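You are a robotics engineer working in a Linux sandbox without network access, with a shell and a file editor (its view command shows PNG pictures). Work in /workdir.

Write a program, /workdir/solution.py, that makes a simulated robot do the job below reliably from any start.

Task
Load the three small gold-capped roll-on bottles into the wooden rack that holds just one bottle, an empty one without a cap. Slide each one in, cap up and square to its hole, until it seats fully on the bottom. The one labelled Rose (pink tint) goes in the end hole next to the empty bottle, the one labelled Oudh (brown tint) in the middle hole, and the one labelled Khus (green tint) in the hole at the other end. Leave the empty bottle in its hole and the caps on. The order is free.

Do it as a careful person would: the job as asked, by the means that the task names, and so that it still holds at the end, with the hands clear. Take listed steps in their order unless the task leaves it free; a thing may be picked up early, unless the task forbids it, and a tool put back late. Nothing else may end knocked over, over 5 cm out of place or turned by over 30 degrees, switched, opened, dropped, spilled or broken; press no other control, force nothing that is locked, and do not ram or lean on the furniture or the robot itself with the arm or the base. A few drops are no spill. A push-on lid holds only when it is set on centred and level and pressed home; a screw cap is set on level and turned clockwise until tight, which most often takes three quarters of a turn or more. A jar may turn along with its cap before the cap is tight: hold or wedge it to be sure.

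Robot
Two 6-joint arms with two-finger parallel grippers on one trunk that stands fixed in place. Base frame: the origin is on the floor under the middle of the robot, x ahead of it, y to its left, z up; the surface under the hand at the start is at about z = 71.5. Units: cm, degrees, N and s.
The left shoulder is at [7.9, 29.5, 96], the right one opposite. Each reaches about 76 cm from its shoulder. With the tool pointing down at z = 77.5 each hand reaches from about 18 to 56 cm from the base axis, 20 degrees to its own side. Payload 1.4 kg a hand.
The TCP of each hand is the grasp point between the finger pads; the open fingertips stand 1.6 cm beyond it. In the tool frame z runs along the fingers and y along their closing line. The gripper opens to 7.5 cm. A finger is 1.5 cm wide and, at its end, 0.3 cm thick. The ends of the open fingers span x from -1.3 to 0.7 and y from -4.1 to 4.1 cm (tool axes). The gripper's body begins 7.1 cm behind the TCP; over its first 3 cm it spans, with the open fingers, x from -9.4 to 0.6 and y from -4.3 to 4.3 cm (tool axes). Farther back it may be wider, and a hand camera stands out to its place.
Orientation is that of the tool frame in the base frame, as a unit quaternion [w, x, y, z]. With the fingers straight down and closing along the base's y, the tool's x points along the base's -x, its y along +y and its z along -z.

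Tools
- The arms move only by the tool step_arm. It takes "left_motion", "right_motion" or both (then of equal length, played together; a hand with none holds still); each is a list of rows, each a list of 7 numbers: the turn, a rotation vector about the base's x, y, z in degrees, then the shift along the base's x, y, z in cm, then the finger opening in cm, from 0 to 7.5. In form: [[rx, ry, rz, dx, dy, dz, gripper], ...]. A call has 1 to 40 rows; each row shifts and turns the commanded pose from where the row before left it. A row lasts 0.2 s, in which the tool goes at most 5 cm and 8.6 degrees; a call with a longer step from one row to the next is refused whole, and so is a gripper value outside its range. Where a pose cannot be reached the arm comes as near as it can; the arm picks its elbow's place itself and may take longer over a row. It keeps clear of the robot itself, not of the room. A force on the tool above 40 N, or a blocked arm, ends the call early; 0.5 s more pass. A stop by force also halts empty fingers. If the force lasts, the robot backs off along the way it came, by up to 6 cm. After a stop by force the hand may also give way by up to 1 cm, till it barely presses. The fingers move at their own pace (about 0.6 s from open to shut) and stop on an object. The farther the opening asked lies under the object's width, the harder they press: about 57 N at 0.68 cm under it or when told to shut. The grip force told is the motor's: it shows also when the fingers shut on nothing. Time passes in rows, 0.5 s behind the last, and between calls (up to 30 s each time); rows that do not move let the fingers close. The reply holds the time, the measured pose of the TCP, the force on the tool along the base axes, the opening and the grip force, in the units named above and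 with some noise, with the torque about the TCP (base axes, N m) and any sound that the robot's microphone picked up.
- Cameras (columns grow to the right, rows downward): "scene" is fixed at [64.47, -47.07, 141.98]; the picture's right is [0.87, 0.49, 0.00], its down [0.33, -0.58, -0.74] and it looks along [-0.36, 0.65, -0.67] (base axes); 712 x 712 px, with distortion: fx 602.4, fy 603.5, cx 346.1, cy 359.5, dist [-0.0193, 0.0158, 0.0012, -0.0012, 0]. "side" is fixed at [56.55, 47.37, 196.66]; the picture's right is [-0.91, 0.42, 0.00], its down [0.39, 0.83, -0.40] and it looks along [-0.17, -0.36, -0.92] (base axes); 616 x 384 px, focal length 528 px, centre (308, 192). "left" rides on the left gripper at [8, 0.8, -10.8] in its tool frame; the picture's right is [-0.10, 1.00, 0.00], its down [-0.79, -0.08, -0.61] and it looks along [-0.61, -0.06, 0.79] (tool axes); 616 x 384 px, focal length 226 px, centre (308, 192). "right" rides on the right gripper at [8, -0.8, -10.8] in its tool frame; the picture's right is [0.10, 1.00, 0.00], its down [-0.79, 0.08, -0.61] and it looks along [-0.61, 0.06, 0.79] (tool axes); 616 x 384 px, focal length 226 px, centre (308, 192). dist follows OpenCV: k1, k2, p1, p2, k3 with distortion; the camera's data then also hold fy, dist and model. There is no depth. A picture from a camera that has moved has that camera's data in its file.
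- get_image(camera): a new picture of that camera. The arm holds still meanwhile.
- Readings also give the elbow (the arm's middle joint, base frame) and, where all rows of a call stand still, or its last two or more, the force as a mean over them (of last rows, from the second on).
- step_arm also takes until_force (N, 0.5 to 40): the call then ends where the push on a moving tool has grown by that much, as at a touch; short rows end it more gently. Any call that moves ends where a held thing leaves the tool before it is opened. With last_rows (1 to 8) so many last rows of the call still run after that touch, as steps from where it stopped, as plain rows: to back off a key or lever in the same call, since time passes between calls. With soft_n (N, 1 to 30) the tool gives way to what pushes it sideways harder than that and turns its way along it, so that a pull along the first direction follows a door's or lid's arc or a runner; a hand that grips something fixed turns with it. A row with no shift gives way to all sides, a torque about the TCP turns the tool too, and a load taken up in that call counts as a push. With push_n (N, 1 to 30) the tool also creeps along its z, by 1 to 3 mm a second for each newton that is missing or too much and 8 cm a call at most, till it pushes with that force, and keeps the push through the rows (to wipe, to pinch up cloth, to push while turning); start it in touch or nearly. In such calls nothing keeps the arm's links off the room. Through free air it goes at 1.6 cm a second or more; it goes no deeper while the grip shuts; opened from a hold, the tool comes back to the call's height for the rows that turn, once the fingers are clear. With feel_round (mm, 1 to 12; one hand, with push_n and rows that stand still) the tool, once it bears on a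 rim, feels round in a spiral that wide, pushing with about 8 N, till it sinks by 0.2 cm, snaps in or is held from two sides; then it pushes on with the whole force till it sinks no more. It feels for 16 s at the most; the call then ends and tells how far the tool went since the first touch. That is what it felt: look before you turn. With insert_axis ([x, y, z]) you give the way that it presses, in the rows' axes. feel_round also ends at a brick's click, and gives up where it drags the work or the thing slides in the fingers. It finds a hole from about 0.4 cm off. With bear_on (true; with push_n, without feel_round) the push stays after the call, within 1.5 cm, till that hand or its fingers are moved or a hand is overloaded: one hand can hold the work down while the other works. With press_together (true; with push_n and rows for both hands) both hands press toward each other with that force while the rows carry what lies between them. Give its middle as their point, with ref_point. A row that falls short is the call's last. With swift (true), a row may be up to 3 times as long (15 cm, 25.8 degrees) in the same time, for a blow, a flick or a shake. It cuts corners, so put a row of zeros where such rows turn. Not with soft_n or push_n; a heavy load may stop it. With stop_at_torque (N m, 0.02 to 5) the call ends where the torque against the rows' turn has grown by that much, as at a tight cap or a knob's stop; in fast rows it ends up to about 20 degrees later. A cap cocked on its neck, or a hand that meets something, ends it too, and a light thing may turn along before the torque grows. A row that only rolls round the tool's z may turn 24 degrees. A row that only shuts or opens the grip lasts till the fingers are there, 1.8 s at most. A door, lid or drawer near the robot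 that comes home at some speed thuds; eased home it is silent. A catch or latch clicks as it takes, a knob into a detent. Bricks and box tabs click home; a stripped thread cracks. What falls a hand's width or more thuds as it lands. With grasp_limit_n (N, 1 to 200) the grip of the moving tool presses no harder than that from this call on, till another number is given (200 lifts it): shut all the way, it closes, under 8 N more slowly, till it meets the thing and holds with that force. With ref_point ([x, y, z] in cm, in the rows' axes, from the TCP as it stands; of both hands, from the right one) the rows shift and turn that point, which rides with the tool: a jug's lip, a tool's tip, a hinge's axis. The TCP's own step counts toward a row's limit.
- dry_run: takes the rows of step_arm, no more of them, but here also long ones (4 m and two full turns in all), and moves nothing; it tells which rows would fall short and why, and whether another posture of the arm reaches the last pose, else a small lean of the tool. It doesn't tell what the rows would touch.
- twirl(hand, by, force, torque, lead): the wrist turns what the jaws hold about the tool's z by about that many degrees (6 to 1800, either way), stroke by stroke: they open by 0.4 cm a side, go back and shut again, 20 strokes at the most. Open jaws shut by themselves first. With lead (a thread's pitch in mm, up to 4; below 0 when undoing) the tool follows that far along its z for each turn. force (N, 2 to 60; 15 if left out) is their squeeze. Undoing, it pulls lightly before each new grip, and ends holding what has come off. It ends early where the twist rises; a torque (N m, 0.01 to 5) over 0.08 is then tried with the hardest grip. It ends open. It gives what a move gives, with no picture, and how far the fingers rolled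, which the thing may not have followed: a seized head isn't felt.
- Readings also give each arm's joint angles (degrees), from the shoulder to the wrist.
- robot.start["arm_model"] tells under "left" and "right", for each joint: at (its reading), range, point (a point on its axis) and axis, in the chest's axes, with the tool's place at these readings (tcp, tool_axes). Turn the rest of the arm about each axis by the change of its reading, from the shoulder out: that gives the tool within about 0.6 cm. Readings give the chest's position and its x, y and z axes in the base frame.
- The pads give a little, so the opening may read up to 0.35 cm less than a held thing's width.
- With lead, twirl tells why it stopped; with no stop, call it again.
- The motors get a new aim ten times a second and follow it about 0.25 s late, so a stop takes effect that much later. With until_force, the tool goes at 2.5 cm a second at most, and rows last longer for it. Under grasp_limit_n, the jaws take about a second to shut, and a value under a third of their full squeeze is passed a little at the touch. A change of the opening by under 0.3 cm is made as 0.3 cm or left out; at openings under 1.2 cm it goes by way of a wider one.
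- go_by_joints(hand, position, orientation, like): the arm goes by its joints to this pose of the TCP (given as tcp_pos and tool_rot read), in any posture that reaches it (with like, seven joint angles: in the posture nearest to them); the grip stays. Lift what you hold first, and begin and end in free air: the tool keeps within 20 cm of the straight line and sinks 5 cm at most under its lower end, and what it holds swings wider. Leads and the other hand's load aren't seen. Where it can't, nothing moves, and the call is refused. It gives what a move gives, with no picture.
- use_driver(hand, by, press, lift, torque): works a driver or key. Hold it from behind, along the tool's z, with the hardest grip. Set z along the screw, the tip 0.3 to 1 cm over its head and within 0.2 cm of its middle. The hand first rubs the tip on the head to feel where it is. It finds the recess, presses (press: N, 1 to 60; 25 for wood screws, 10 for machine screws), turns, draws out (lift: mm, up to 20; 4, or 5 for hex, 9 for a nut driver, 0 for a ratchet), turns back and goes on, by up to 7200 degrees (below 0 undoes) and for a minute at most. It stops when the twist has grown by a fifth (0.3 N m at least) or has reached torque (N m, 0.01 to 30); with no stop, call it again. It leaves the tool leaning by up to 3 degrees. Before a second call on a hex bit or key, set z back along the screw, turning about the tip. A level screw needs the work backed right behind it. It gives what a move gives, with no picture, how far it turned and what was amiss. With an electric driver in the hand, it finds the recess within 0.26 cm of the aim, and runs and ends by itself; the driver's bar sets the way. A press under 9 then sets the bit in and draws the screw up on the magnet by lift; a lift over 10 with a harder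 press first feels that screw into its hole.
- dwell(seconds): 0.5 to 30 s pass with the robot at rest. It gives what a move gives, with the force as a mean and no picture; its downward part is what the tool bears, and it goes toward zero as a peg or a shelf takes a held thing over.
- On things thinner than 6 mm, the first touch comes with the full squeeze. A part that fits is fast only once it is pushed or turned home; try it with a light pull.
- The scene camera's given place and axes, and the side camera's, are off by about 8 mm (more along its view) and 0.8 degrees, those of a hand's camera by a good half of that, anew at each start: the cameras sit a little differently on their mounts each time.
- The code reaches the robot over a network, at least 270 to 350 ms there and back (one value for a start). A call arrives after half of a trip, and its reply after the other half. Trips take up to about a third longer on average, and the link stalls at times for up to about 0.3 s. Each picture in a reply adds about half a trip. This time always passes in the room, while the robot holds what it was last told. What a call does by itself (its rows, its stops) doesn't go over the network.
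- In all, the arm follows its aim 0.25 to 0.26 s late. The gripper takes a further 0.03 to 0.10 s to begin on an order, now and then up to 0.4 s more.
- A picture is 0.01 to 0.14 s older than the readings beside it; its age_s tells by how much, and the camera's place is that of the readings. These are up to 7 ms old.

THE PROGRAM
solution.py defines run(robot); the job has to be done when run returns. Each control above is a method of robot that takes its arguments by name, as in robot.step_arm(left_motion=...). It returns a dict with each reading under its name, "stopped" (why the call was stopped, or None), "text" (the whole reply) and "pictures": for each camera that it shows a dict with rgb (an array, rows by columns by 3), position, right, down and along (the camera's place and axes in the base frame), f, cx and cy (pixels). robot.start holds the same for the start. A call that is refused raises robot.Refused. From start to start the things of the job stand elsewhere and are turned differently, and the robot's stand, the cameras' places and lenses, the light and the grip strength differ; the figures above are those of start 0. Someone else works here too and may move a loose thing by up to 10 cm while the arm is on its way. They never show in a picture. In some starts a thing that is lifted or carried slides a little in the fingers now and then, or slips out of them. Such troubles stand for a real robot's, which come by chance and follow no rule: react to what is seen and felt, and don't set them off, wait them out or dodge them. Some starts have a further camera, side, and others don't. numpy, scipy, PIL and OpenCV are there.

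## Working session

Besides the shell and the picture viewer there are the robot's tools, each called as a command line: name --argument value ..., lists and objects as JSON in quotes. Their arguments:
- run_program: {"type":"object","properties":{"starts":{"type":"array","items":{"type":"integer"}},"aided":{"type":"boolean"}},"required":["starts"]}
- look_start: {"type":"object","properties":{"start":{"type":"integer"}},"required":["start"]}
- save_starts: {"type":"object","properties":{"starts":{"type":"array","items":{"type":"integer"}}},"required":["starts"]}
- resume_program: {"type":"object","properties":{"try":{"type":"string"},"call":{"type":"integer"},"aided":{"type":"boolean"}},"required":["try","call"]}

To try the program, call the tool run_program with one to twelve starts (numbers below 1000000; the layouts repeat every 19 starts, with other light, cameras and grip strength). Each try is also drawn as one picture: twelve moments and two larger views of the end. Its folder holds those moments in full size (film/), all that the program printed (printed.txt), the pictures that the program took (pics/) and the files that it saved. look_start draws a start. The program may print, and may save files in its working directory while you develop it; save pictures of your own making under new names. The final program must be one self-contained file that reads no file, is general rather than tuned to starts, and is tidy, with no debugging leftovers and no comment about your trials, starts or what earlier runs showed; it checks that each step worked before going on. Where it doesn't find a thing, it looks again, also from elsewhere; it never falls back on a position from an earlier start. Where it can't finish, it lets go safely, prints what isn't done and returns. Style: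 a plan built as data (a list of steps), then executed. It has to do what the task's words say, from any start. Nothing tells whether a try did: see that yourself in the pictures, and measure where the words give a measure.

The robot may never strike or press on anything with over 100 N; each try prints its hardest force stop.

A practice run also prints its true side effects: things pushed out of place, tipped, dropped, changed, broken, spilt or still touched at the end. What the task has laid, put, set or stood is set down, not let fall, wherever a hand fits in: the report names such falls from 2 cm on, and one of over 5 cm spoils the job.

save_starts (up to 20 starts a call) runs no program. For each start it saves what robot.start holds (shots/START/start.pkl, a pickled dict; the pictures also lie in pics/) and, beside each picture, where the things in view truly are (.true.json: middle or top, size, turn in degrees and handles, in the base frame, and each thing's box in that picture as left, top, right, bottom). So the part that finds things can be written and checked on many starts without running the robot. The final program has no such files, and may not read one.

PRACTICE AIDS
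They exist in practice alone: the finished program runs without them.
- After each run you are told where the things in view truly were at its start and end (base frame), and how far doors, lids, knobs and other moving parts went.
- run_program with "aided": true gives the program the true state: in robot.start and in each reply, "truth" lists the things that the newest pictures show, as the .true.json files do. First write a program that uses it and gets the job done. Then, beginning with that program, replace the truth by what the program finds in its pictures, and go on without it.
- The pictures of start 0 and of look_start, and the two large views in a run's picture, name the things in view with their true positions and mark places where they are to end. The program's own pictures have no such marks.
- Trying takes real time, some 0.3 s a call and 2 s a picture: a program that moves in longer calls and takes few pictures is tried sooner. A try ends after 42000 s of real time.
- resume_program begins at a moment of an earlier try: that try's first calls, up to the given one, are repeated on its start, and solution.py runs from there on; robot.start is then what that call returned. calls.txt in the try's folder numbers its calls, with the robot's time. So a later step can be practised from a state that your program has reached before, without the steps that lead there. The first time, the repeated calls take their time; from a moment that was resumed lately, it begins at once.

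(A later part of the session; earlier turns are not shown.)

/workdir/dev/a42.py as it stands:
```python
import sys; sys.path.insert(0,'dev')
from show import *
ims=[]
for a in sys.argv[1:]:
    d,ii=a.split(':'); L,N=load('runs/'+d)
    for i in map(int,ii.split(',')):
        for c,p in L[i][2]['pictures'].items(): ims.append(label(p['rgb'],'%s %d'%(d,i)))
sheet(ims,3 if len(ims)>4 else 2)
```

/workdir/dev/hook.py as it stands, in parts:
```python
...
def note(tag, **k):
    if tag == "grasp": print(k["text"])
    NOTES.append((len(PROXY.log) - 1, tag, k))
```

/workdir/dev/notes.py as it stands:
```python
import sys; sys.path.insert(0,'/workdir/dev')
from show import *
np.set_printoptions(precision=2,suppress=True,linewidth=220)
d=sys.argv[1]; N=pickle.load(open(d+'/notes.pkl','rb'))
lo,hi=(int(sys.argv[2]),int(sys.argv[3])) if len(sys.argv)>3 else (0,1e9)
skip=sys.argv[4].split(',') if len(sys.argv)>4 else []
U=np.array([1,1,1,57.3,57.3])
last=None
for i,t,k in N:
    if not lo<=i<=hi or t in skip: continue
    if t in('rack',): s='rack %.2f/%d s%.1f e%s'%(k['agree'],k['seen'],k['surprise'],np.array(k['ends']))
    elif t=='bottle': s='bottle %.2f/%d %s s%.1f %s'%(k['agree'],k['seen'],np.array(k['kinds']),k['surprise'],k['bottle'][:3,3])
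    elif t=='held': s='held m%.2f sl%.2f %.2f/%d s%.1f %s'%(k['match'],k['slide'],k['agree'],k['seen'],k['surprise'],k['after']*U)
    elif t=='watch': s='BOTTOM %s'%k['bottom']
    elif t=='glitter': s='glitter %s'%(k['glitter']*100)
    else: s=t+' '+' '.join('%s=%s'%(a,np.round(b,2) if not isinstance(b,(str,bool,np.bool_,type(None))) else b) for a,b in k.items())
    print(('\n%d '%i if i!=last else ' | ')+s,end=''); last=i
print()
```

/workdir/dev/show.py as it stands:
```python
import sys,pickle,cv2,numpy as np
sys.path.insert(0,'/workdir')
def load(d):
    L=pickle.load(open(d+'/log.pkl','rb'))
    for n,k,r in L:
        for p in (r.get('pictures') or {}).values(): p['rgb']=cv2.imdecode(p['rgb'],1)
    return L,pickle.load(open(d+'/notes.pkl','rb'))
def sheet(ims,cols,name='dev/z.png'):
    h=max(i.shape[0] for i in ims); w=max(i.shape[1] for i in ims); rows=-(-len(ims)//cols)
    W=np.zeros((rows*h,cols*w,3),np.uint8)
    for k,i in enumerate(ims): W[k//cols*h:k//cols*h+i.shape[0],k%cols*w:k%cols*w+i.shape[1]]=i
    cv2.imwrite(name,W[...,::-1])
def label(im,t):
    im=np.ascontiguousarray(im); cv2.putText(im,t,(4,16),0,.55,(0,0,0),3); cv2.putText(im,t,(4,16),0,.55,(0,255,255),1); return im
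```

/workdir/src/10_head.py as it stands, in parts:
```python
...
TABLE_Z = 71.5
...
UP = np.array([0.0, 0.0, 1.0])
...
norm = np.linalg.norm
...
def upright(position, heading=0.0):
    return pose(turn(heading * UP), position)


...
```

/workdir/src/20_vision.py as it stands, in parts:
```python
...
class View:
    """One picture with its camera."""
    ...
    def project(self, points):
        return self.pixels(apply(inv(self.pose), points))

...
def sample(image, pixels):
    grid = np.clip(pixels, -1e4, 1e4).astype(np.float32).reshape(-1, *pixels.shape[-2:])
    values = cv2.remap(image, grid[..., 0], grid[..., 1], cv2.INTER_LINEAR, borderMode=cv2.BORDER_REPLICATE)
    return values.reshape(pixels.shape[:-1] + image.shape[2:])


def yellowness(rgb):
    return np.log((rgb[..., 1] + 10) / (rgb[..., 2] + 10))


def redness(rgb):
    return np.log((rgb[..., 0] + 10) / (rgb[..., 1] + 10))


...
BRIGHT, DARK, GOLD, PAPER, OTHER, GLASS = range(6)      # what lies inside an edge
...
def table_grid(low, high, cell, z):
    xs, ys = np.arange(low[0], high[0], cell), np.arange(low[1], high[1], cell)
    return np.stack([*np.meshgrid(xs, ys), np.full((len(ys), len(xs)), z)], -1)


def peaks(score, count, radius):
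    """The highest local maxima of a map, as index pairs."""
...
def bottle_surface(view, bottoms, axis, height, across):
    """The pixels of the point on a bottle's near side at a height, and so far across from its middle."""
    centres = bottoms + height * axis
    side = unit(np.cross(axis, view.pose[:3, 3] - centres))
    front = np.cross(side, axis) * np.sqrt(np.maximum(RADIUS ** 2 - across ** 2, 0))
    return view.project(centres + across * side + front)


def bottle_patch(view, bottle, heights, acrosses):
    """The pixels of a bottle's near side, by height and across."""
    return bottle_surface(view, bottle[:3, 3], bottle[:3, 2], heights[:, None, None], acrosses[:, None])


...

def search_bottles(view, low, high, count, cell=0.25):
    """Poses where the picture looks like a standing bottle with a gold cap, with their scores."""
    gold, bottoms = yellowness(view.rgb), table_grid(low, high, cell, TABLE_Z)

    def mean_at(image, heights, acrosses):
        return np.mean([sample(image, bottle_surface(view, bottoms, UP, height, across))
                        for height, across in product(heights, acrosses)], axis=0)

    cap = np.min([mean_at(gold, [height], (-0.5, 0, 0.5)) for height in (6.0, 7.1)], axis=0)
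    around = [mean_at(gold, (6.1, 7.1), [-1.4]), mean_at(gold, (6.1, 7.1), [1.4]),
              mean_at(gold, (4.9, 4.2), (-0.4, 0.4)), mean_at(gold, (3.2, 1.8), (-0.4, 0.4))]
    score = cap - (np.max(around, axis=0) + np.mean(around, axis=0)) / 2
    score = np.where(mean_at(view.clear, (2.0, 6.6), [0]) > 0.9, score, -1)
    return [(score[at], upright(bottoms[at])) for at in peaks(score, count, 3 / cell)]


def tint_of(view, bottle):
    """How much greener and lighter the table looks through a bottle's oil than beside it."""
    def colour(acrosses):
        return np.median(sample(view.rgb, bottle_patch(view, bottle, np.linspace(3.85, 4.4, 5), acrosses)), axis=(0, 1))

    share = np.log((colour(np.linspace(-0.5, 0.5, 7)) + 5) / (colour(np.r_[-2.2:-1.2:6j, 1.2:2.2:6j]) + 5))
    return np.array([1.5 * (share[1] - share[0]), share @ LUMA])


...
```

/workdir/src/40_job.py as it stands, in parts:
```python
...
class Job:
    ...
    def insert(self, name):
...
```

```bash
cd /workdir && python3 dev/a42.py 020_start114:3,22,26,168,176,209 && python3 dev/notes.py runs/020_start114 22 28 | fold -w 240; python3 dev/notes.py runs/020_start114 168 176 | fold -w 240
```

```text
22 guess score=1.02 at=[49.5  9.  71.5] axis=[0. 0. 1.] | bottle 0.90/63 [1.   0.95 0.71 1.   0.93] s2.4 [49.38  8.9  71.46] | bottle 0.89/63 [1.   0.9  0.71 1.   0.93] s2.6 [48.93  8.54 71.46] | bottle 0.59/63 [0.   0.67 0.71 0.14 0.86] s3
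.0 [50.21  9.59 71.46] | bottle 0.33/63 [0.14 0.43 0.14 0.29 0.5 ] s3.5 [48.1   7.84 71.46] | bottle 0.35/63 [0.29 0.43 0.14 0.   0.64] s3.2 [51.01 10.26 71.45] | bottle 0.27/63 [0.   0.05 0.5  0.14 0.57] s2.8 [51.85 10.96 71.45] | tint tin
t=[ 0.28 -0.59] at=[49.38  8.9  71.46]
26 guess score=0.89 at=[ 34.75 -68.75  71.5 ] axis=[0. 0. 1.] | bottle 0.37/63 [0.14 0.67 0.14 0.57 0.14] s3.3 [ 34.51 -68.33  71.46] | bottle 0.37/63 [0.   0.67 0.   0.71 0.29] s3.0 [ 34.02 -67.83  71.47] | bottle 0.59/63 [1.   0.43 0.79 1
.   0.21] s3.7 [ 35.52 -69.52  71.46] | bottle 0.32/63 [1.   0.33 0.21 0.14 0.14] s3.5 [ 33.42 -67.16  71.47] | bottle 0.60/63 [1.   0.48 0.79 1.   0.21] s3.8 [ 35.99 -69.95  71.46] | bottle 0.35/63 [0.   0.52 0.36 0.   0.43] s4.1 [ 36.78 -
71.06  71.45] | tint tint=[-0.39 -0.74] at=[ 35.99 -69.95  71.46]
28 guess score=1.04 at=[54.5  18.25 71.5 ] axis=[0. 0. 1.] | bottle 0.86/63 [1.   0.9  0.79 0.86 0.79] s3.2 [54.38 18.07 71.46] | bottle 0.35/63 [0.   0.24 0.21 0.57 0.71] s3.5 [53.63 17.36 71.46] | bottle 0.84/63 [1.   0.95 0.79 0.86 0.64]
 s3.6 [54.73 18.33 71.45] | bottle 0.30/63 [0.14 0.19 0.21 0.43 0.57] s3.7 [53.09 16.89 71.46] | bottle 0.48/63 [0.   0.48 0.64 0.14 0.71] s3.4 [55.93 19.52 71.46] | bottle 0.44/63 [0.   0.38 0.64 0.   0.79] s3.6 [56.46 20.01 71.46] | tint 
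tint=[-0.25 -0.79] at=[54.38 18.07 71.46]

168 rack 0.00/0 s0.0 e[] | bottle 0.16/63 [0.43 0.1  0.   0.29 0.21] s2.4 [ 35.99 -69.88  71.38] | guess score=0.84 at=[ 35.49 -67.2   71.5 ] axis=[0. 0. 1.] | bottle 0.37/63 [0.43 0.67 0.14 0.14 0.21] s3.5 [ 35.64 -67.45  71.42] | bottle 0
.21/63 [0.29 0.29 0.   0.43 0.14] s2.8 [ 34.57 -66.88  71.42] | bottle 0.51/63 [0.14 0.57 0.79 0.71 0.21] s3.8 [ 36.69 -67.99  71.42] | bottle 0.37/63 [0.   0.52 0.29 0.86 0.14] s2.8 [ 33.84 -66.42  71.42] | bottle 0.41/63 [1.   0.48 0.21 0
.57 0.14] s4.8 [ 36.89 -67.24  71.42] | bottle 0.35/63 [0.29 0.38 0.   0.86 0.43] s4.1 [ 38.44 -68.21  71.43] | guess score=0.47 at=[ 38.49 -67.7   71.5 ] axis=[0. 0. 1.] | bottle 0.44/63 [0.14 0.71 0.07 1.   0.29] s3.1 [ 38.18 -67.6   71.4
2] | bottle 0.48/63 [1.   0.62 0.21 0.71 0.14] s4.6 [ 37.   -67.14  71.42] | bottle 0.40/63 [0.   0.38 0.36 0.57 0.57] s3.5 [ 39.06 -67.98  71.42] | bottle 0.40/63 [0.14 0.71 0.43 0.43 0.  ] s3.6 [ 36.78 -67.39  71.42] | bottle 0.42/59 [0.2
9 0.24 0.57 0.67 0.57] s3.6 [ 40.26 -68.35  71.42] | bottle 0.44/59 [0.71 0.14 0.5  0.67 0.64] s3.4 [ 41.53 -68.94  71.42] | guess score=0.08 at=[ 37.99 -71.95  71.5 ] axis=[0. 0. 1.] | guess score=0.99 at=[ 35.24 -66.95  71.5 ] axis=[0. 0.
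 1.] | bottle 0.14/63 [0.29 0.1  0.   0.29 0.21] s3.5 [ 35.31 -67.18  71.42] | bottle 0.33/63 [0.   0.52 0.29 0.71 0.07] s3.0 [ 34.1  -66.38  71.42] | bottle 0.38/63 [0.   0.57 0.36 0.29 0.36] s3.8 [ 36.64 -67.57  71.42] | bottle 0.35/63 [0
.14 0.29 0.36 0.86 0.29] s2.4 [ 33.32 -66.24  71.42] | bottle 0.46/63 [0.14 0.62 0.79 0.29 0.14] s3.3 [ 37.09 -67.49  71.42] | bottle 0.41/63 [0.29 0.67 0.   0.86 0.29] s3.7 [ 37.85 -67.7   71.42] | guess score=0.47 at=[ 38.49 -67.7   71.5 
] axis=[0. 0. 1.] | bottle 0.44/63 [0.14 0.71 0.07 1.   0.29] s3.1 [ 38.18 -67.6   71.42] | bottle 0.48/63 [1.   0.62 0.21 0.71 0.14] s4.6 [ 37.   -67.14  71.42] | bottle 0.40/63 [0.   0.38 0.36 0.57 0.57] s3.5 [ 39.06 -67.98  71.42] | bott
le 0.40/63 [0.14 0.71 0.43 0.43 0.  ] s3.6 [ 36.78 -67.39  71.42] | bottle 0.42/59 [0.29 0.24 0.57 0.67 0.57] s3.6 [ 40.26 -68.35  71.42] | bottle 0.44/59 [0.71 0.14 0.5  0.67 0.64] s3.4 [ 41.53 -68.94  71.42] | guess score=0.16 at=[ 40.99 
-57.2   71.5 ] axis=[0. 0. 1.] | trouble text=it is not where it was
176 guess score=0.91 at=[ 35.   -68.25  71.5 ] axis=[0. 0. 1.] | bottle 0.24/63 [0.   0.52 0.   0.43 0.07] s3.3 [ 34.85 -68.22  71.42] | bottle 0.35/63 [0.71 0.38 0.21 0.57 0.14] s3.7 [ 34.16 -67.35  71.42] | bottle 0.62/63 [1.   0.57 0.64 
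1.   0.29] s3.9 [ 35.86 -69.19  71.42] | bottle 0.29/63 [0.   0.29 0.5  0.57 0.07] s3.3 [ 33.47 -66.64  71.42] | bottle 0.60/63 [1.   0.52 0.57 1.   0.36] s3.6 [ 36.25 -69.55  71.42] | bottle 0.67/63 [1.   0.57 0.64 1.   0.5 ] s3.7 [ 36.68 
-69.95  71.42] | tint tint=[-0.37 -0.83] at=[ 36.68 -69.95  71.42]
```

View /workdir/dev/z.png

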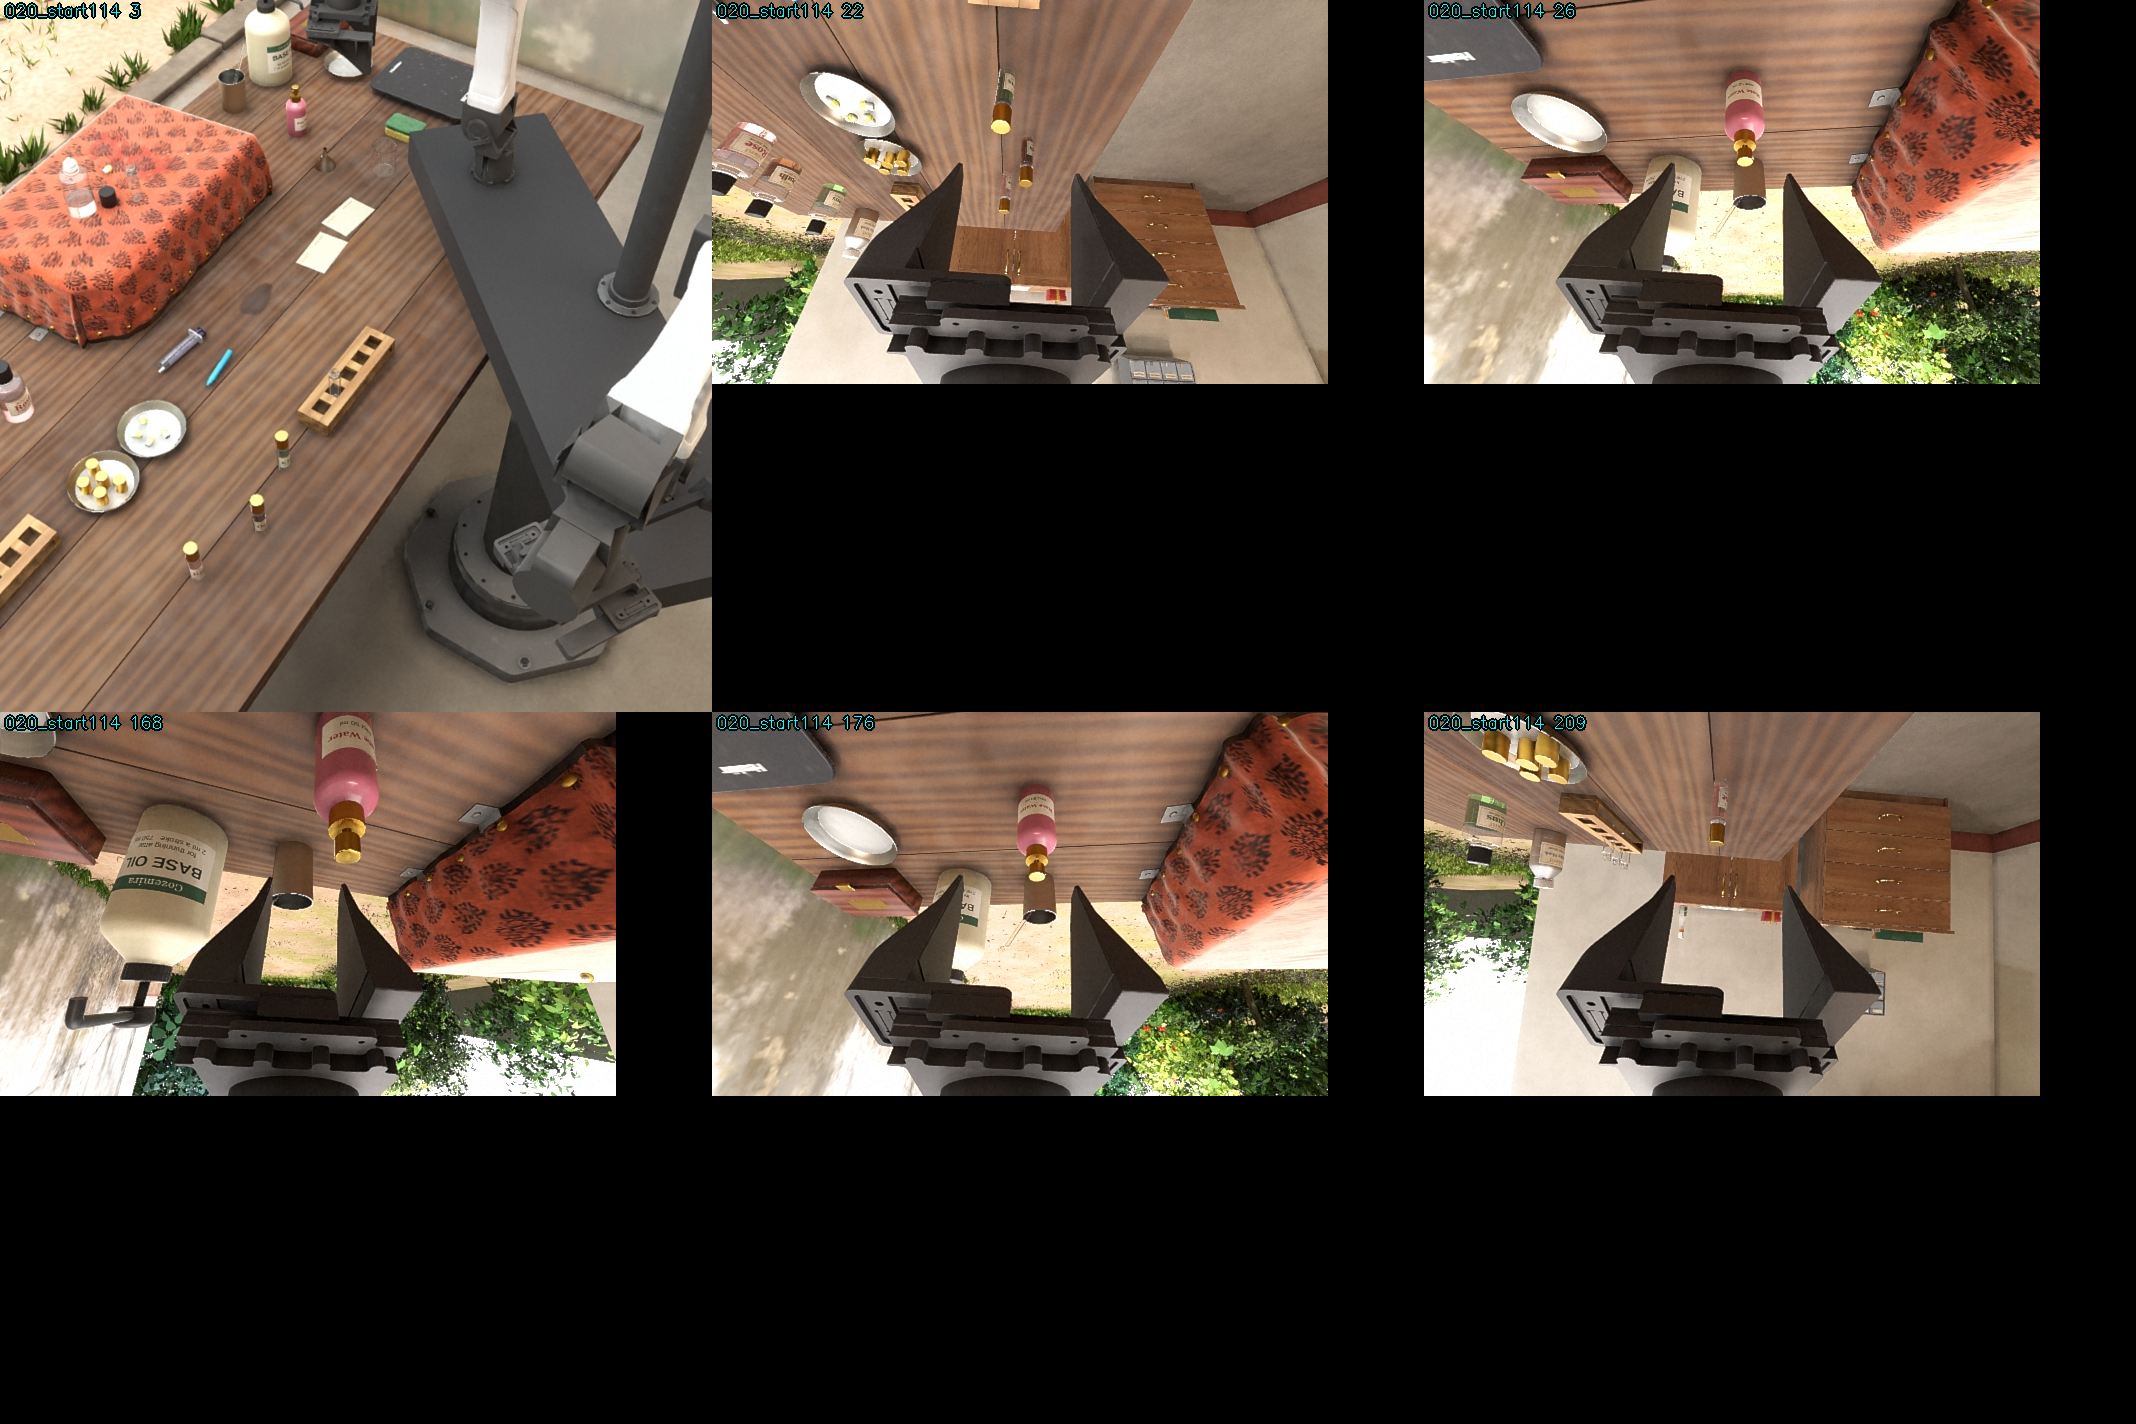

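```bash
cd /workdir && cat dev/show.py; ls runs | wc -l; ls runs/020_start114; ls shots | tr '\n' ' '; nproc; ls dev
```

```text
import sys,pickle,cv2,numpy as np
sys.path.insert(0,'/workdir')
def load(d):
    L=pickle.load(open(d+'/log.pkl','rb'))
    for n,k,r in L:
        for p in (r.get('pictures') or {}).values(): p['rgb']=cv2.imdecode(p['rgb'],1)
    return L,pickle.load(open(d+'/notes.pkl','rb'))
def sheet(ims,cols,name='dev/z.png'):
    h=max(i.shape[0] for i in ims); w=max(i.shape[1] for i in ims); rows=-(-len(ims)//cols)
    W=np.zeros((rows*h,cols*w,3),np.uint8)
    for k,i in enumerate(ims): W[k//cols*h:k//cols*h+i.shape[0],k%cols*w:k%cols*w+i.shape[1]]=i
    cv2.imwrite(name,W[...,::-1])
def label(im,t):
    im=np.ascontiguousarray(im); cv2.putText(im,t,(4,16),0,.55,(0,0,0),3); cv2.putText(im,t,(4,16),0,.55,(0,255,255),1); return im
101
calls.txt
film
film.png
log.pkl
notes.pkl
pics
printed.txt
solution.py
0 1 10 11 12 13 14 15 16 17 18 2 3 4 5 6 7 8 9 2
a1.py
a10.py
a11.py
a12.py
a13.py
a14.py
a15.py
a16.py
a17.py
a18.py
a19.py
a2.py
a20.py
a3.py
a30.py
a31.py
a4.py
a40.py
a41.py
a42.py
a5.py
a6.py
a7.py
a8.py
a9.py
brief.py
brief2.py
build.sh
common.py
eyes.pkl
final.sh
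hook.py
lib.py
lint.py
notes.py
p1.py
p10.py
p11.py
p12.py
p13.py
p2.py
p3.py
p4.py
p5.py
rest.pkl
sheet0.png
sheet1.png
sheet2.png
sheet3.png
show.py
t1.py
t2.py
t3.py
tab.py
truth.py
z.png
z2.png
z2.py
zoom.py
```

```bash
cd /workdir && cat > dev/a50.py <<'E'
import sys,glob,re,os; sys.path.insert(0,'dev')
from show import *
import importlib.util
def lib():
    src=''.join(open(f).read() for f in sorted(glob.glob('src/*.py')))+'\ndef note(*a,**k): pass\n'
    g={}; exec(compile(src,'src','exec'),g); return type('S',(),{k:staticmethod(v) if callable(v) and not isinstance(v,type) else v for k,v in g.items() if not k.startswith('__')})
RC={0:(36.1,-3.5),8:(36.1,-3.5),1:(39.6,-21.2),9:(39.6,-21.2),2:(29,-10.6),10:(29,-10.6),3:(36.1,-17.7),11:(36.1,-17.7),4:(29,-17.7),12:(29,-17.7),5:(36.1,-10.6),13:(36.1,-10.6),16:(36.1,-10.6),6:(39.6,-7.1),14:(39.6,-7.1),17:(39.6,-7.1),7:(46.7,-7.1),15:(46.7,-7.1),18:(46.7,-7.1)}
OFF=np.array([[26.1,26.1],[16.9,21.2],[12.0,12.0]])
def truth(start): return np.array(RC[start%19])+OFF
if __name__=='__main__':
    data={}
    for d in sorted(glob.glob('runs/0*_start*')):
        if not os.path.exists(d+'/notes.pkl') or int(d[5:8])<11: continue
        st=int(d.split('start')[1])
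        L=pickle.load(open(d+'/log.pkl','rb')); N=pickle.load(open(d+'/notes.pkl','rb'))
        sc=[r['pictures']['scene'] for n,k,r in L if n=='get_image' and k['camera']=='scene'][:2]
        for p in sc: p['rgb']=cv2.imdecode(p['rgb'],1)
        # the survey's close looks
        looks=[]
        first=min([i for i,t,k in N if t=='grasp'],default=1e9)
        for i in sorted({i for i,t,k in N if t=='guess' and (i<first or st==114)}):
            fits=[k for j,t,k in N if j==i and t=='bottle']
            tints=[k for j,t,k in N if j==i and t=='tint']
            if not fits: continue
            hand=L[i][1]['camera']; p=dict(L[i][2]['pictures'][hand]); 
            if p['rgb'].ndim<3: p['rgb']=cv2.imdecode(p['rgb'],1)
            looks.append((i,hand,p,fits,tints))
        data[d]=(st,sc,looks)
    pickle.dump(data,open('dev/survey.pkl','wb'))
    print(len(data))
E
python3 dev/a50.py; cat > dev/a51.py <<'E'
import sys; sys.path.insert(0,'dev')
from a50 import *
S=lib(); data=pickle.load(open('dev/survey.pkl','rb'))
np.set_printoptions(precision=2,suppress=True,linewidth=200)
seen=set()
for d,(st,sc,looks) in data.items():
    if st in seen or not sc: continue
    seen.add(st)
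    c=S.search_bottles(S.View(sc[0]),*S.WORKSPACE,6); T=truth(st)
    print(st, ' '.join('%.2f%s'%(s,'*' if np.linalg.norm(T-p[:2,3],axis=1).min()<4 else '(%d,%d)'%tuple(p[:2,3]-RC[st%19])) for s,p in c), '|', ' '.join('%.2f'%max(f['agree'] for f in fits)+('' if tints and np.linalg.norm(T-tints[0]['at'][:2],axis=1).min()<4 else 'X') for i,h,p,fits,tints in looks))
E
python3 dev/a51.py
```

```text
70
0 1.01* 0.87* 0.72* 0.49(37,4) 0.27(34,6) 0.24(40,5) | 0.86 0.79 0.38X 0.40X 0.92
3 1.08* 0.93* 0.88* 0.32(33,9) 0.14(28,2) 0.13(14,-11) | 0.73 0.84 0.76
6 0.77* 0.65* 0.57* 0.48(39,11) 0.30(35,12) 0.23(38,9) | 0.83 0.94 0.89
27 0.95* 0.90* 0.84* 0.45(39,6) 0.29(37,8) 0.26(42,7) | 0.87 0.87 0.81
28 0.94* 0.82* 0.52* 0.38(35,8) 0.27(36,4) 0.25(39,7) | 0.83 0.90 0.81 0.79 0.87
29 0.95* 0.79* 0.65* 0.36(-3,-4) 0.35(1,0) 0.26(-1,-1) | 0.79 0.90 0.79
30 1.00* 0.94* 0.80* 0.46(35,6) 0.27(32,8) 0.19(36,10) | 0.76 0.83 0.81
31 1.01* 0.93* 0.86* 0.84(34,14) 0.55(37,15) 0.25(16,-25) | 0.86 0.86 0.78
32 0.91* 0.89* 0.85* 0.70(37,13) 0.52(35,15) 0.25(32,14) | 0.79 0.83 0.94
33 1.05* 1.04* 1.03* 0.35(39,7) 0.32(35,9) 0.17* | 0.89 0.90 0.90
34 0.76* 0.76* 0.73* 0.10(8,6) 0.09(10,3) 0.08(0,-4) | 0.90 0.87 0.83 0.55 0.86
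35 0.72* 0.62* 0.58* 0.45(40,11) 0.40(35,12) 0.32(38,8) | 0.90 0.90 0.79
36 0.90* 0.82* 0.68* 0.65(37,11) 0.42(35,13) 0.40(33,12) | 0.87 0.94 0.89
37 0.74* 0.58* 0.54(-6,-62) 0.48* 0.36(36,11) 0.30(-19,-49) | 0.83 0.89 0.33X 0.78 0.94 0.84 0.55 0.86
38 0.97* 0.97* 0.97* 0.69(34,12) 0.60(-5,-66) 0.58(35,15) | 0.87 0.94 0.86
13 1.10* 1.09* 0.98* 0.55(34,4) 0.47(37,1) 0.41(38,3) | 0.90 0.92 0.84 0.86 0.90X 0.87X 0.92 0.88X 0.81 0.73X
2 0.99* 0.93* 0.84* 0.49(37,7) 0.29(35,9) 0.20(25,74) | 0.90 0.95 0.71 0.94 0.94 0.92
7 0.71* 0.66* 0.61* 0.12(31,5) 0.12(8,9) 0.12(-3,-2) | 0.94 0.87 0.86 0.87 0.89 0.84 0.73X
9 1.02* 0.98* 0.98* 0.55(35,5) 0.31(36,2) 0.30(35,8) | 0.90 0.81 0.83 0.89 0.91 0.89 0.94 0.90 0.84
40 1.01* 1.01* 0.98* 0.60(35,18) 0.57(37,16) 0.50(32,16) | 0.89 0.89 0.87 0.73X
42 1.04* 0.99* 0.87* 0.41(34,8) 0.28(37,8) 0.12(-1,-8) | 0.89 0.83 0.81
45 0.77* 0.58* 0.49* 0.34(-21,-47) 0.34(-18,-51) 0.34(36,6) | 0.94 0.95 0.87
47 0.90* 0.85* 0.83* 0.63(34,15) 0.52(37,16) 0.26(-20,-46) | 0.78 0.86 0.71 0.75
53 1.10* 1.07* 1.01* 0.14(16,10) 0.14(0,-5) 0.10(11,6) | 0.95 0.92 0.89
56 0.90* 0.72* 0.63* 0.22(34,8) 0.21(27,1) 0.21(30,0) | 0.79 0.87 0.89
57 1.02* 0.88* 0.87* 0.41(36,6) 0.41(31,7) 0.35(35,4) | 0.79 0.94 0.76 0.71X
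61 0.87* 0.80* 0.67* 0.33(37,-11) 0.30(37,14) 0.26(41,13) | 0.78 0.83 0.81 0.84X
64 1.07* 1.01* 0.97* 0.56(35,7) 0.41(36,4) 0.34(35,10) | 0.95 0.98 0.94
72 0.89* 0.87* 0.85* 0.12(9,6) 0.11(-2,-6) 0.08(0,-7) | 0.84 0.90 0.92
73 0.89* 0.82* 0.73* 0.69(33,14) 0.25(8,-32) 0.25(17,-20) | 0.89 0.87 0.90
75 1.15* 1.10* 0.94* 0.49(38,5) 0.45(35,8) 0.23(30,71) | 0.89 0.89 0.76
76 1.06* 0.97* 0.92* 0.43(38,1) 0.37(35,5) 0.35(40,4) | 0.92 0.84 0.90
77 0.97* 0.93* 0.85* 0.45(36,3) 0.28(34,5) 0.28(39,5) | 0.84 0.86 0.79
78 1.16* 1.13* 1.11* 0.21* 0.19(13,6) 0.18(10,8) | 0.97 0.87 0.87
79 0.74* 0.56* 0.55* 0.42(38,12) 0.28(34,12) 0.28(-18,-49) | 0.94 0.97 0.87
80 1.05(22,29) 0.93(13,24) 0.87(8,14) 0.43(36,6) 0.38(35,10) 0.35(32,11) | 0.78 0.90 0.84 0.73X
82 0.96* 0.85* 0.74* 0.33(33,10) 0.29(38,8) 0.25(36,11) | 0.97 0.95 0.83
83 1.09* 0.96* 0.88* 0.56(36,7) 0.38(36,10) 0.28(37,4) | 0.95 0.98 0.95
86 0.96* 0.84* 0.84* 0.51(33,7) 0.41(37,6) 0.32(36,4) | 0.79 0.89 0.78
88 0.95* 0.91* 0.88* 0.62(34,12) 0.60(39,11) 0.56(37,13) | 0.87 0.86 0.86
91 1.01* 1.00* 0.98* 0.61(35,7) 0.58(35,3) 0.30(32,6) | 0.95 0.97 0.84 0.71X
105 0.89* 0.73* 0.60* 0.57(38,15) 0.49(34,15) 0.42(45,-56) | 0.75 0.83 0.90
107 1.07* 1.01* 0.92* 0.55(35,5) 0.53(40,5) 0.41(38,2) | 0.84 0.75 0.79
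97 1.03* 1.01(30,27) 0.99* 0.51(36,5) 0.45(33,9) 0.35(37,8) | 0.89 0.92 0.84
99 0.96* 0.95* 0.94* 0.73(34,14) 0.65(38,14) 0.45(36,16) | 0.86 0.81 0.75
100 0.62* 0.46* 0.36(-20,-46) 0.29(37,6) 0.29(-16,-49) 0.21* | 0.86 0.78 0.43X 0.83
96 1.03* 1.03* 0.96* 0.57(33,9) 0.44(36,6) 0.34(38,9) | 0.78 0.86 0.84
98 1.08* 0.94* 0.87* 0.53(36,4) 0.24(40,4) 0.23(37,1) | 0.87 0.76 0.86
110 1.12* 1.11* 1.10* 0.19(7,2) 0.18(11,4) 0.15(16,9) | 0.70 0.84 0.92
111 0.99* 0.94* 0.84* 0.45(38,8) 0.35(35,11) 0.33(38,11) | 0.86 0.94 0.90
112 1.07* 1.05* 0.95* 0.14* 0.13(9,7) 0.11(0,-5) | 0.81 0.87 0.68
113 0.86* 0.82* 0.76* 0.70(34,13) 0.28(-23,-47) 0.27(-19,-50) | 0.83 0.79 0.94
114 0.89* 0.86(-4,-63) 0.70* 0.64* 0.61(38,14) 0.50(37,-64) | 0.90 0.60X 0.86 0.51X 0.67X 0.38X 0.60X 0.51X 0.56X 0.78
115 0.96* 0.83* 0.79* 0.53(34,3) 0.53(33,8) 0.30(31,6) | 0.95 0.86 0.86
116 0.89* 0.87* 0.85* 0.61(37,13) 0.51(34,12) 0.19(35,15) | 0.94 0.90 0.92
117 0.80* 0.75* 0.73* 0.56(32,16) 0.45(30,15) 0.27(33,10) | 0.86 0.90 0.90
118 0.95* 0.92* 0.86* 0.63(37,14) 0.55(35,17) 0.31(32,15) | 0.89 0.86 0.76
119 1.10* 1.10* 1.04* 0.17(15,9) 0.15(0,-6) 0.14(11,4) | 0.71 0.83 0.70
121 0.77* 0.67* 0.51* 0.40(37,8) 0.26(37,4) 0.14(30,1) | 0.84 0.95 0.87
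```

```bash
cd /workdir && cat > dev/a52.py <<'E'
import sys; sys.path.insert(0,'dev')
from a50 import *
S=lib(); data=pickle.load(open('dev/survey.pkl','rb'))
np.set_printoptions(precision=2,suppress=True,linewidth=200)
def bulk(view,b):
    def col(a): return np.log(np.median(S.sample(view.rgb,S.bottle_patch(view,b,np.linspace(2,4.6,8),np.array(a))),axis=(0,1))+12)
    d=[col([s*1.25,s*1.45])-col([s*2.6,s*3.0]) for s in (-1,1)]
    return min(np.linalg.norm(x) for x in d), min(np.linalg.norm(x-x.mean()) for x in d)
good=[];bad=[]
for d,(st,sc,looks) in data.items():
    T=truth(st)
    for i,h,p,fits,tints in looks:
        if 'eye' not in fits[0] or len(fits)%6: continue
        for k in range(0,len(fits),6):
            f=max(fits[k:k+6],key=lambda f:f['agree']*(f['seen']>20))
            if f['seen']<=20: continue
            v=S.View(p); v.pose=f['eye']
            ok=np.linalg.norm(T-f['bottle'][:2,3],axis=1).min()<4
            row=[f['agree'],*f['kinds'],*bulk(v,f['bottle'])]
            if ok and f['agree']>.6: good.append(row)
            elif not ok: bad.append(row); print(d,i,np.array(row),f['bottle'][:2,3]-RC[st%19])
good=np.array(good); print(len(good)); print('agree DARK GOLD PAPER OTHER GLASS bulk chroma'); print(np.percentile(good,[0,1,5,25,50,95,99,100],axis=0))
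E
python3 dev/a52.py
```

```text
runs/018_start100 26 [0.38 0.29 0.33 0.43 0.29 0.5  0.15 0.08] [33.88  5.65]
runs/018_start100 26 [0.43 0.71 0.19 0.29 0.57 0.71 0.28 0.21] [32.61  8.76]
runs/019_start100 26 [0.37 0.29 0.52 0.29 0.57 0.14 0.32 0.15] [32.2   5.36]
runs/019_start100 26 [0.41 0.14 0.57 0.29 0.86 0.21 0.02 0.01] [29.85  7.26]
runs/020_start114 26 [0.6  1.   0.48 0.79 1.   0.21 0.24 0.18] [ -0.11 -66.45]
runs/020_start114 176 [0.67 1.   0.57 0.64 1.   0.5  0.24 0.19] [  0.58 -66.45]
runs/020_start114 190 [0.6  1.   0.52 0.79 1.   0.14 0.22 0.19] [  0.11 -65.99]
runs/020_start114 205 [0.56 1.   0.24 0.71 1.   0.43 0.24 0.18] [  0.71 -66.53]
175
agree DARK GOLD PAPER OTHER GLASS bulk chroma
[[0.68 0.71 0.57 0.57 0.86 0.14 0.01 0.  ]
 [0.7  0.71 0.57 0.57 0.96 0.34 0.01 0.  ]
 [0.75 0.86 0.67 0.64 1.   0.36 0.01 0.  ]
 [0.83 1.   0.81 0.79 1.   0.57 0.03 0.01]
 [0.86 1.   0.9  0.93 1.   0.71 0.05 0.01]
 [0.95 1.   1.   1.   1.   0.93 0.11 0.03]
 [0.97 1.   1.   1.   1.   0.93 0.12 0.04]
 [0.98 1.   1.   1.   1.   1.   0.15 0.04]]
```

```bash
cd /workdir && cp -r src old/src6 && python3 - <<'E'
p='src/20_vision.py'
import glob
for p in glob.glob('src/*.py'):
    s=open(p).read()
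    if 'def search_bottles' in s: break
old=s[s.index('def search_bottles'):s.index('def tint_of')]
new='''def search_bottles(view, low, high, count, cell=0.25):
    """Poses where the picture looks like a slim standing bottle with a gold cap, with their scores."""
    gold, red, bottoms = yellowness(view.rgb), redness(view.rgb), table_grid(low, high, cell, TABLE_Z)

    def mean_at(image, heights, acrosses):
        return np.mean([sample(image, bottle_surface(view, bottoms, UP, height, across))
                        for height, across in product(heights, acrosses)], axis=0)

    def flank(across):
        return mean_at(np.dstack([gold, red]), (2.4, 3.4, 4.4), [across])

    cap = np.min([mean_at(gold, [height], (-0.5, 0, 0.5)) for height in (6.0, 7.1)], axis=0)
    around = [mean_at(gold, (6.1, 7.1), [-1.4]), mean_at(gold, (6.1, 7.1), [1.4]),
              mean_at(gold, (4.9, 4.2), (-0.4, 0.4)), mean_at(gold, (3.2, 1.8), (-0.4, 0.4))]
    bulk = np.min([norm(flank(1.3 * side) - flank(2.8 * side), axis=-1) for side in (-1, 1)], axis=0)
    score = cap - (np.max(around, axis=0) + np.mean(around, axis=0)) / 2 - 3 * np.maximum(bulk - 0.04, 0)
    score = np.where(mean_at(view.clear, (2.0, 6.6), [0]) > 0.9, score, -1)
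    return [(score[at], upright(bottoms[at])) for at in peaks(score, count, 3 / cell)]


'''
open(p,'w').write(s.replace(old,new))
E
time python3 dev/a51.py | cut -d'|' -f1
```

```text
0 1.01* 0.87* 0.72* 0.49(37,4) 0.19(21,64) 0.18(38,1) 
3 1.08* 0.93* 0.88* 0.14(28,2) 0.13(14,-11) 0.12(32,9) 
6 0.77* 0.65* 0.57* 0.38(37,11) 0.19(-21,-48) 0.18(-18,-51) 
27 0.95* 0.90* 0.84* 0.45(39,6) 0.18(42,6) 0.15(35,5) 
28 0.94* 0.82* 0.52* 0.34(36,8) 0.27(36,4) 0.22(13,85) 
29 0.79* 0.67* 0.35(1,0) 0.31* 0.23(5,5) 0.14(9,6) 
30 1.00* 0.94* 0.80* 0.37(35,6) 0.17(42,13) 0.16(26,72) 
31 1.01* 0.93* 0.86* 0.47(36,14) 0.29(32,15) 0.25(16,-25) 
32 0.91* 0.89* 0.85* 0.47(37,13) 0.43(35,15) 0.25(34,12) 
33 1.05* 1.04* 1.03* 0.21(37,8) 0.17* 0.15(35,4) 
34 0.76* 0.76* 0.73* 0.10(8,6) 0.09(10,3) 0.08(0,-4) 
35 0.72* 0.62* 0.58* 0.37(39,11) 0.24(-18,-53) 0.21(-21,-51) 
36 0.85* 0.82* 0.68* 0.42(37,11) 0.23(35,13) 0.22(-22,-49) 
37 0.74* 0.58* 0.48* 0.29(37,9) 0.29(-22,-46) 0.28(-19,-48) 
38 0.97* 0.97* 0.96* 0.59(34,12) 0.58(35,15) 0.32(37,13) 
13 1.10* 1.09* 0.98* 0.47(37,1) 0.40(34,4) 0.25(39,4) 
2 0.99* 0.93* 0.84* 0.40(37,7) 0.20(25,74) 0.14(44,14) 
7 0.71* 0.66* 0.61* 0.12(31,5) 0.12(8,9) 0.10(-2,-3) 
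9 1.02* 0.98* 0.98* 0.55(35,5) 0.31(36,2) 0.18(19,77) 
40 1.01* 1.01* 0.98* 0.60(35,18) 0.51(37,16) 0.48(32,16) 
42 1.04* 0.99* 0.87* 0.41(34,8) 0.20(37,6) 0.17(37,9) 
45 0.77* 0.58* 0.49* 0.34(-21,-47) 0.34(-18,-51) 0.32(36,6) 
47 0.90* 0.85* 0.83* 0.45(35,18) 0.25(3,-36) 0.21(-20,-46) 
53 1.10* 1.07* 1.01* 0.14(16,10) 0.10(11,6) 0.09(2,-6) 
56 0.90* 0.72* 0.63* 0.21(30,0) 0.18(36,7) 0.16(33,9) 
57 1.02* 0.88* 0.87* 0.34(35,4) 0.19(31,7) 0.16(40,13) 
61 0.87* 0.80* 0.67* 0.33(37,-11) 0.21(37,9) 0.16(38,13) 
64 1.07* 1.01* 0.97* 0.42(36,5) 0.37(32,7) 0.34(35,9) 
72 0.89* 0.87* 0.85* 0.12(9,6) 0.11(-2,-6) 0.08(9,0) 
73 0.89* 0.82* 0.73* 0.48(32,14) 0.41(35,14) 0.27(33,17) 
75 1.15* 1.10* 0.94* 0.49(38,5) 0.23(35,7) 0.23(30,71) 
76 1.06* 0.97* 0.92* 0.43(38,1) 0.18(38,6) 0.16(44,10) 
77 0.97* 0.93* 0.85* 0.45(36,3) 0.15(32,3) 0.15(29,83) 
78 1.16* 1.13* 1.11* 0.21* 0.19(13,6) 0.18(10,8) 
79 0.74* 0.56* 0.55* 0.30(37,9) 0.26(43,19) 0.22(-18,-49) 
80 1.05(22,29) 0.93(13,24) 0.87(8,14) 0.38(36,6) 0.26(31,10) 0.15(-6,-6) 
82 0.96* 0.85* 0.74* 0.27(35,7) 0.20(33,10) 0.17(36,12) 
83 1.09* 0.96* 0.88* 0.42(37,5) 0.27(36,7) 0.18(13,75) 
86 0.96* 0.84* 0.84* 0.40(35,6) 0.20(38,7) 0.16(41,14) 
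88 0.95* 0.91* 0.88* 0.58(37,13) 0.43(34,12) 0.33(39,11) 
91 1.01* 1.00* 0.98* 0.54(35,3) 0.51(34,8) 0.30(32,6) 
105 0.89* 0.73* 0.60* 0.42(36,17) 0.40(45,-56) 0.29(38,15) 
107 1.07* 1.01* 0.92* 0.44(37,4) 0.28(40,5) 0.16(14,7) 
97 1.03* 1.01(30,27) 0.99* 0.50(36,5) 0.37(33,9) 0.28(38,8) 
99 0.96* 0.95* 0.94* 0.66(34,14) 0.48(36,16) 0.38(39,14) 
100 0.62* 0.46* 0.36(-20,-46) 0.29(-16,-49) 0.27(37,6) 0.21* 
96 1.03* 1.03* 0.96* 0.44(35,8) 0.23(38,9) 0.19(26,90) 
98 1.08* 0.94* 0.87* 0.41(37,2) 0.33(36,6) 0.24(40,4) 
110 1.12* 1.11* 1.10* 0.19(7,2) 0.18(11,4) 0.15(16,9) 
111 0.99* 0.94* 0.84* 0.45(38,8) 0.29(34,11) 0.16(40,13) 
112 1.07* 1.05* 0.95* 0.14* 0.13(9,7) 0.11(0,-5) 
113 0.86* 0.82* 0.76* 0.49(35,15) 0.29(37,13) 0.28(-23,-47) 
114 0.89* 0.70* 0.64* 0.43(44,-56) 0.42(38,14) 0.35(37,-64) 
115 0.96* 0.83* 0.79* 0.53(34,3) 0.41(33,8) 0.25(15,77) 
116 0.89* 0.87* 0.85* 0.47(35,15) 0.37(37,13) 0.28(32,13) 
117 0.80* 0.75* 0.73* 0.52(30,15) 0.41(33,16) 0.27(33,10) 
118 0.95* 0.92* 0.86* 0.50(35,17) 0.46(37,14) 0.31(32,15) 
119 1.10* 1.10* 1.04* 0.17(15,9) 0.14(11,4) 0.13(1,-9) 
121 0.77* 0.67* 0.51* 0.26(37,4) 0.19(37,8) 0.14(30,1) 
real	0m36.125s
user	0m24.768s
sys	0m13.056s
```

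```bash
cd /workdir && cat > dev/a53.py <<'E'
import sys; sys.path.insert(0,'dev')
from a50 import *
S=lib(); data=pickle.load(open('dev/survey.pkl','rb'))
ims=[]
for want in map(int,sys.argv[1:]):
    d,(st,sc,looks)=next((d,x) for d,x in data.items() if x[0]==want)
    v=S.View(sc[0]); im=np.ascontiguousarray(sc[0]['rgb'])
    for s,p in S.search_bottles(v,*S.WORKSPACE,6):
        u=v.project(p[:3,3][None]+[[0,0,0]])[0].astype(int); cv2.putText(im,'%.2f'%s,(int(u[0])+6,int(u[1])+12),0,.45,(0,255,0),1); cv2.circle(im,tuple(map(int,u)),2,(0,255,0))
    ims.append(label(im,d))
sheet(ims,2)
E
python3 dev/a53.py 29 100
```

```text
(no output)
```

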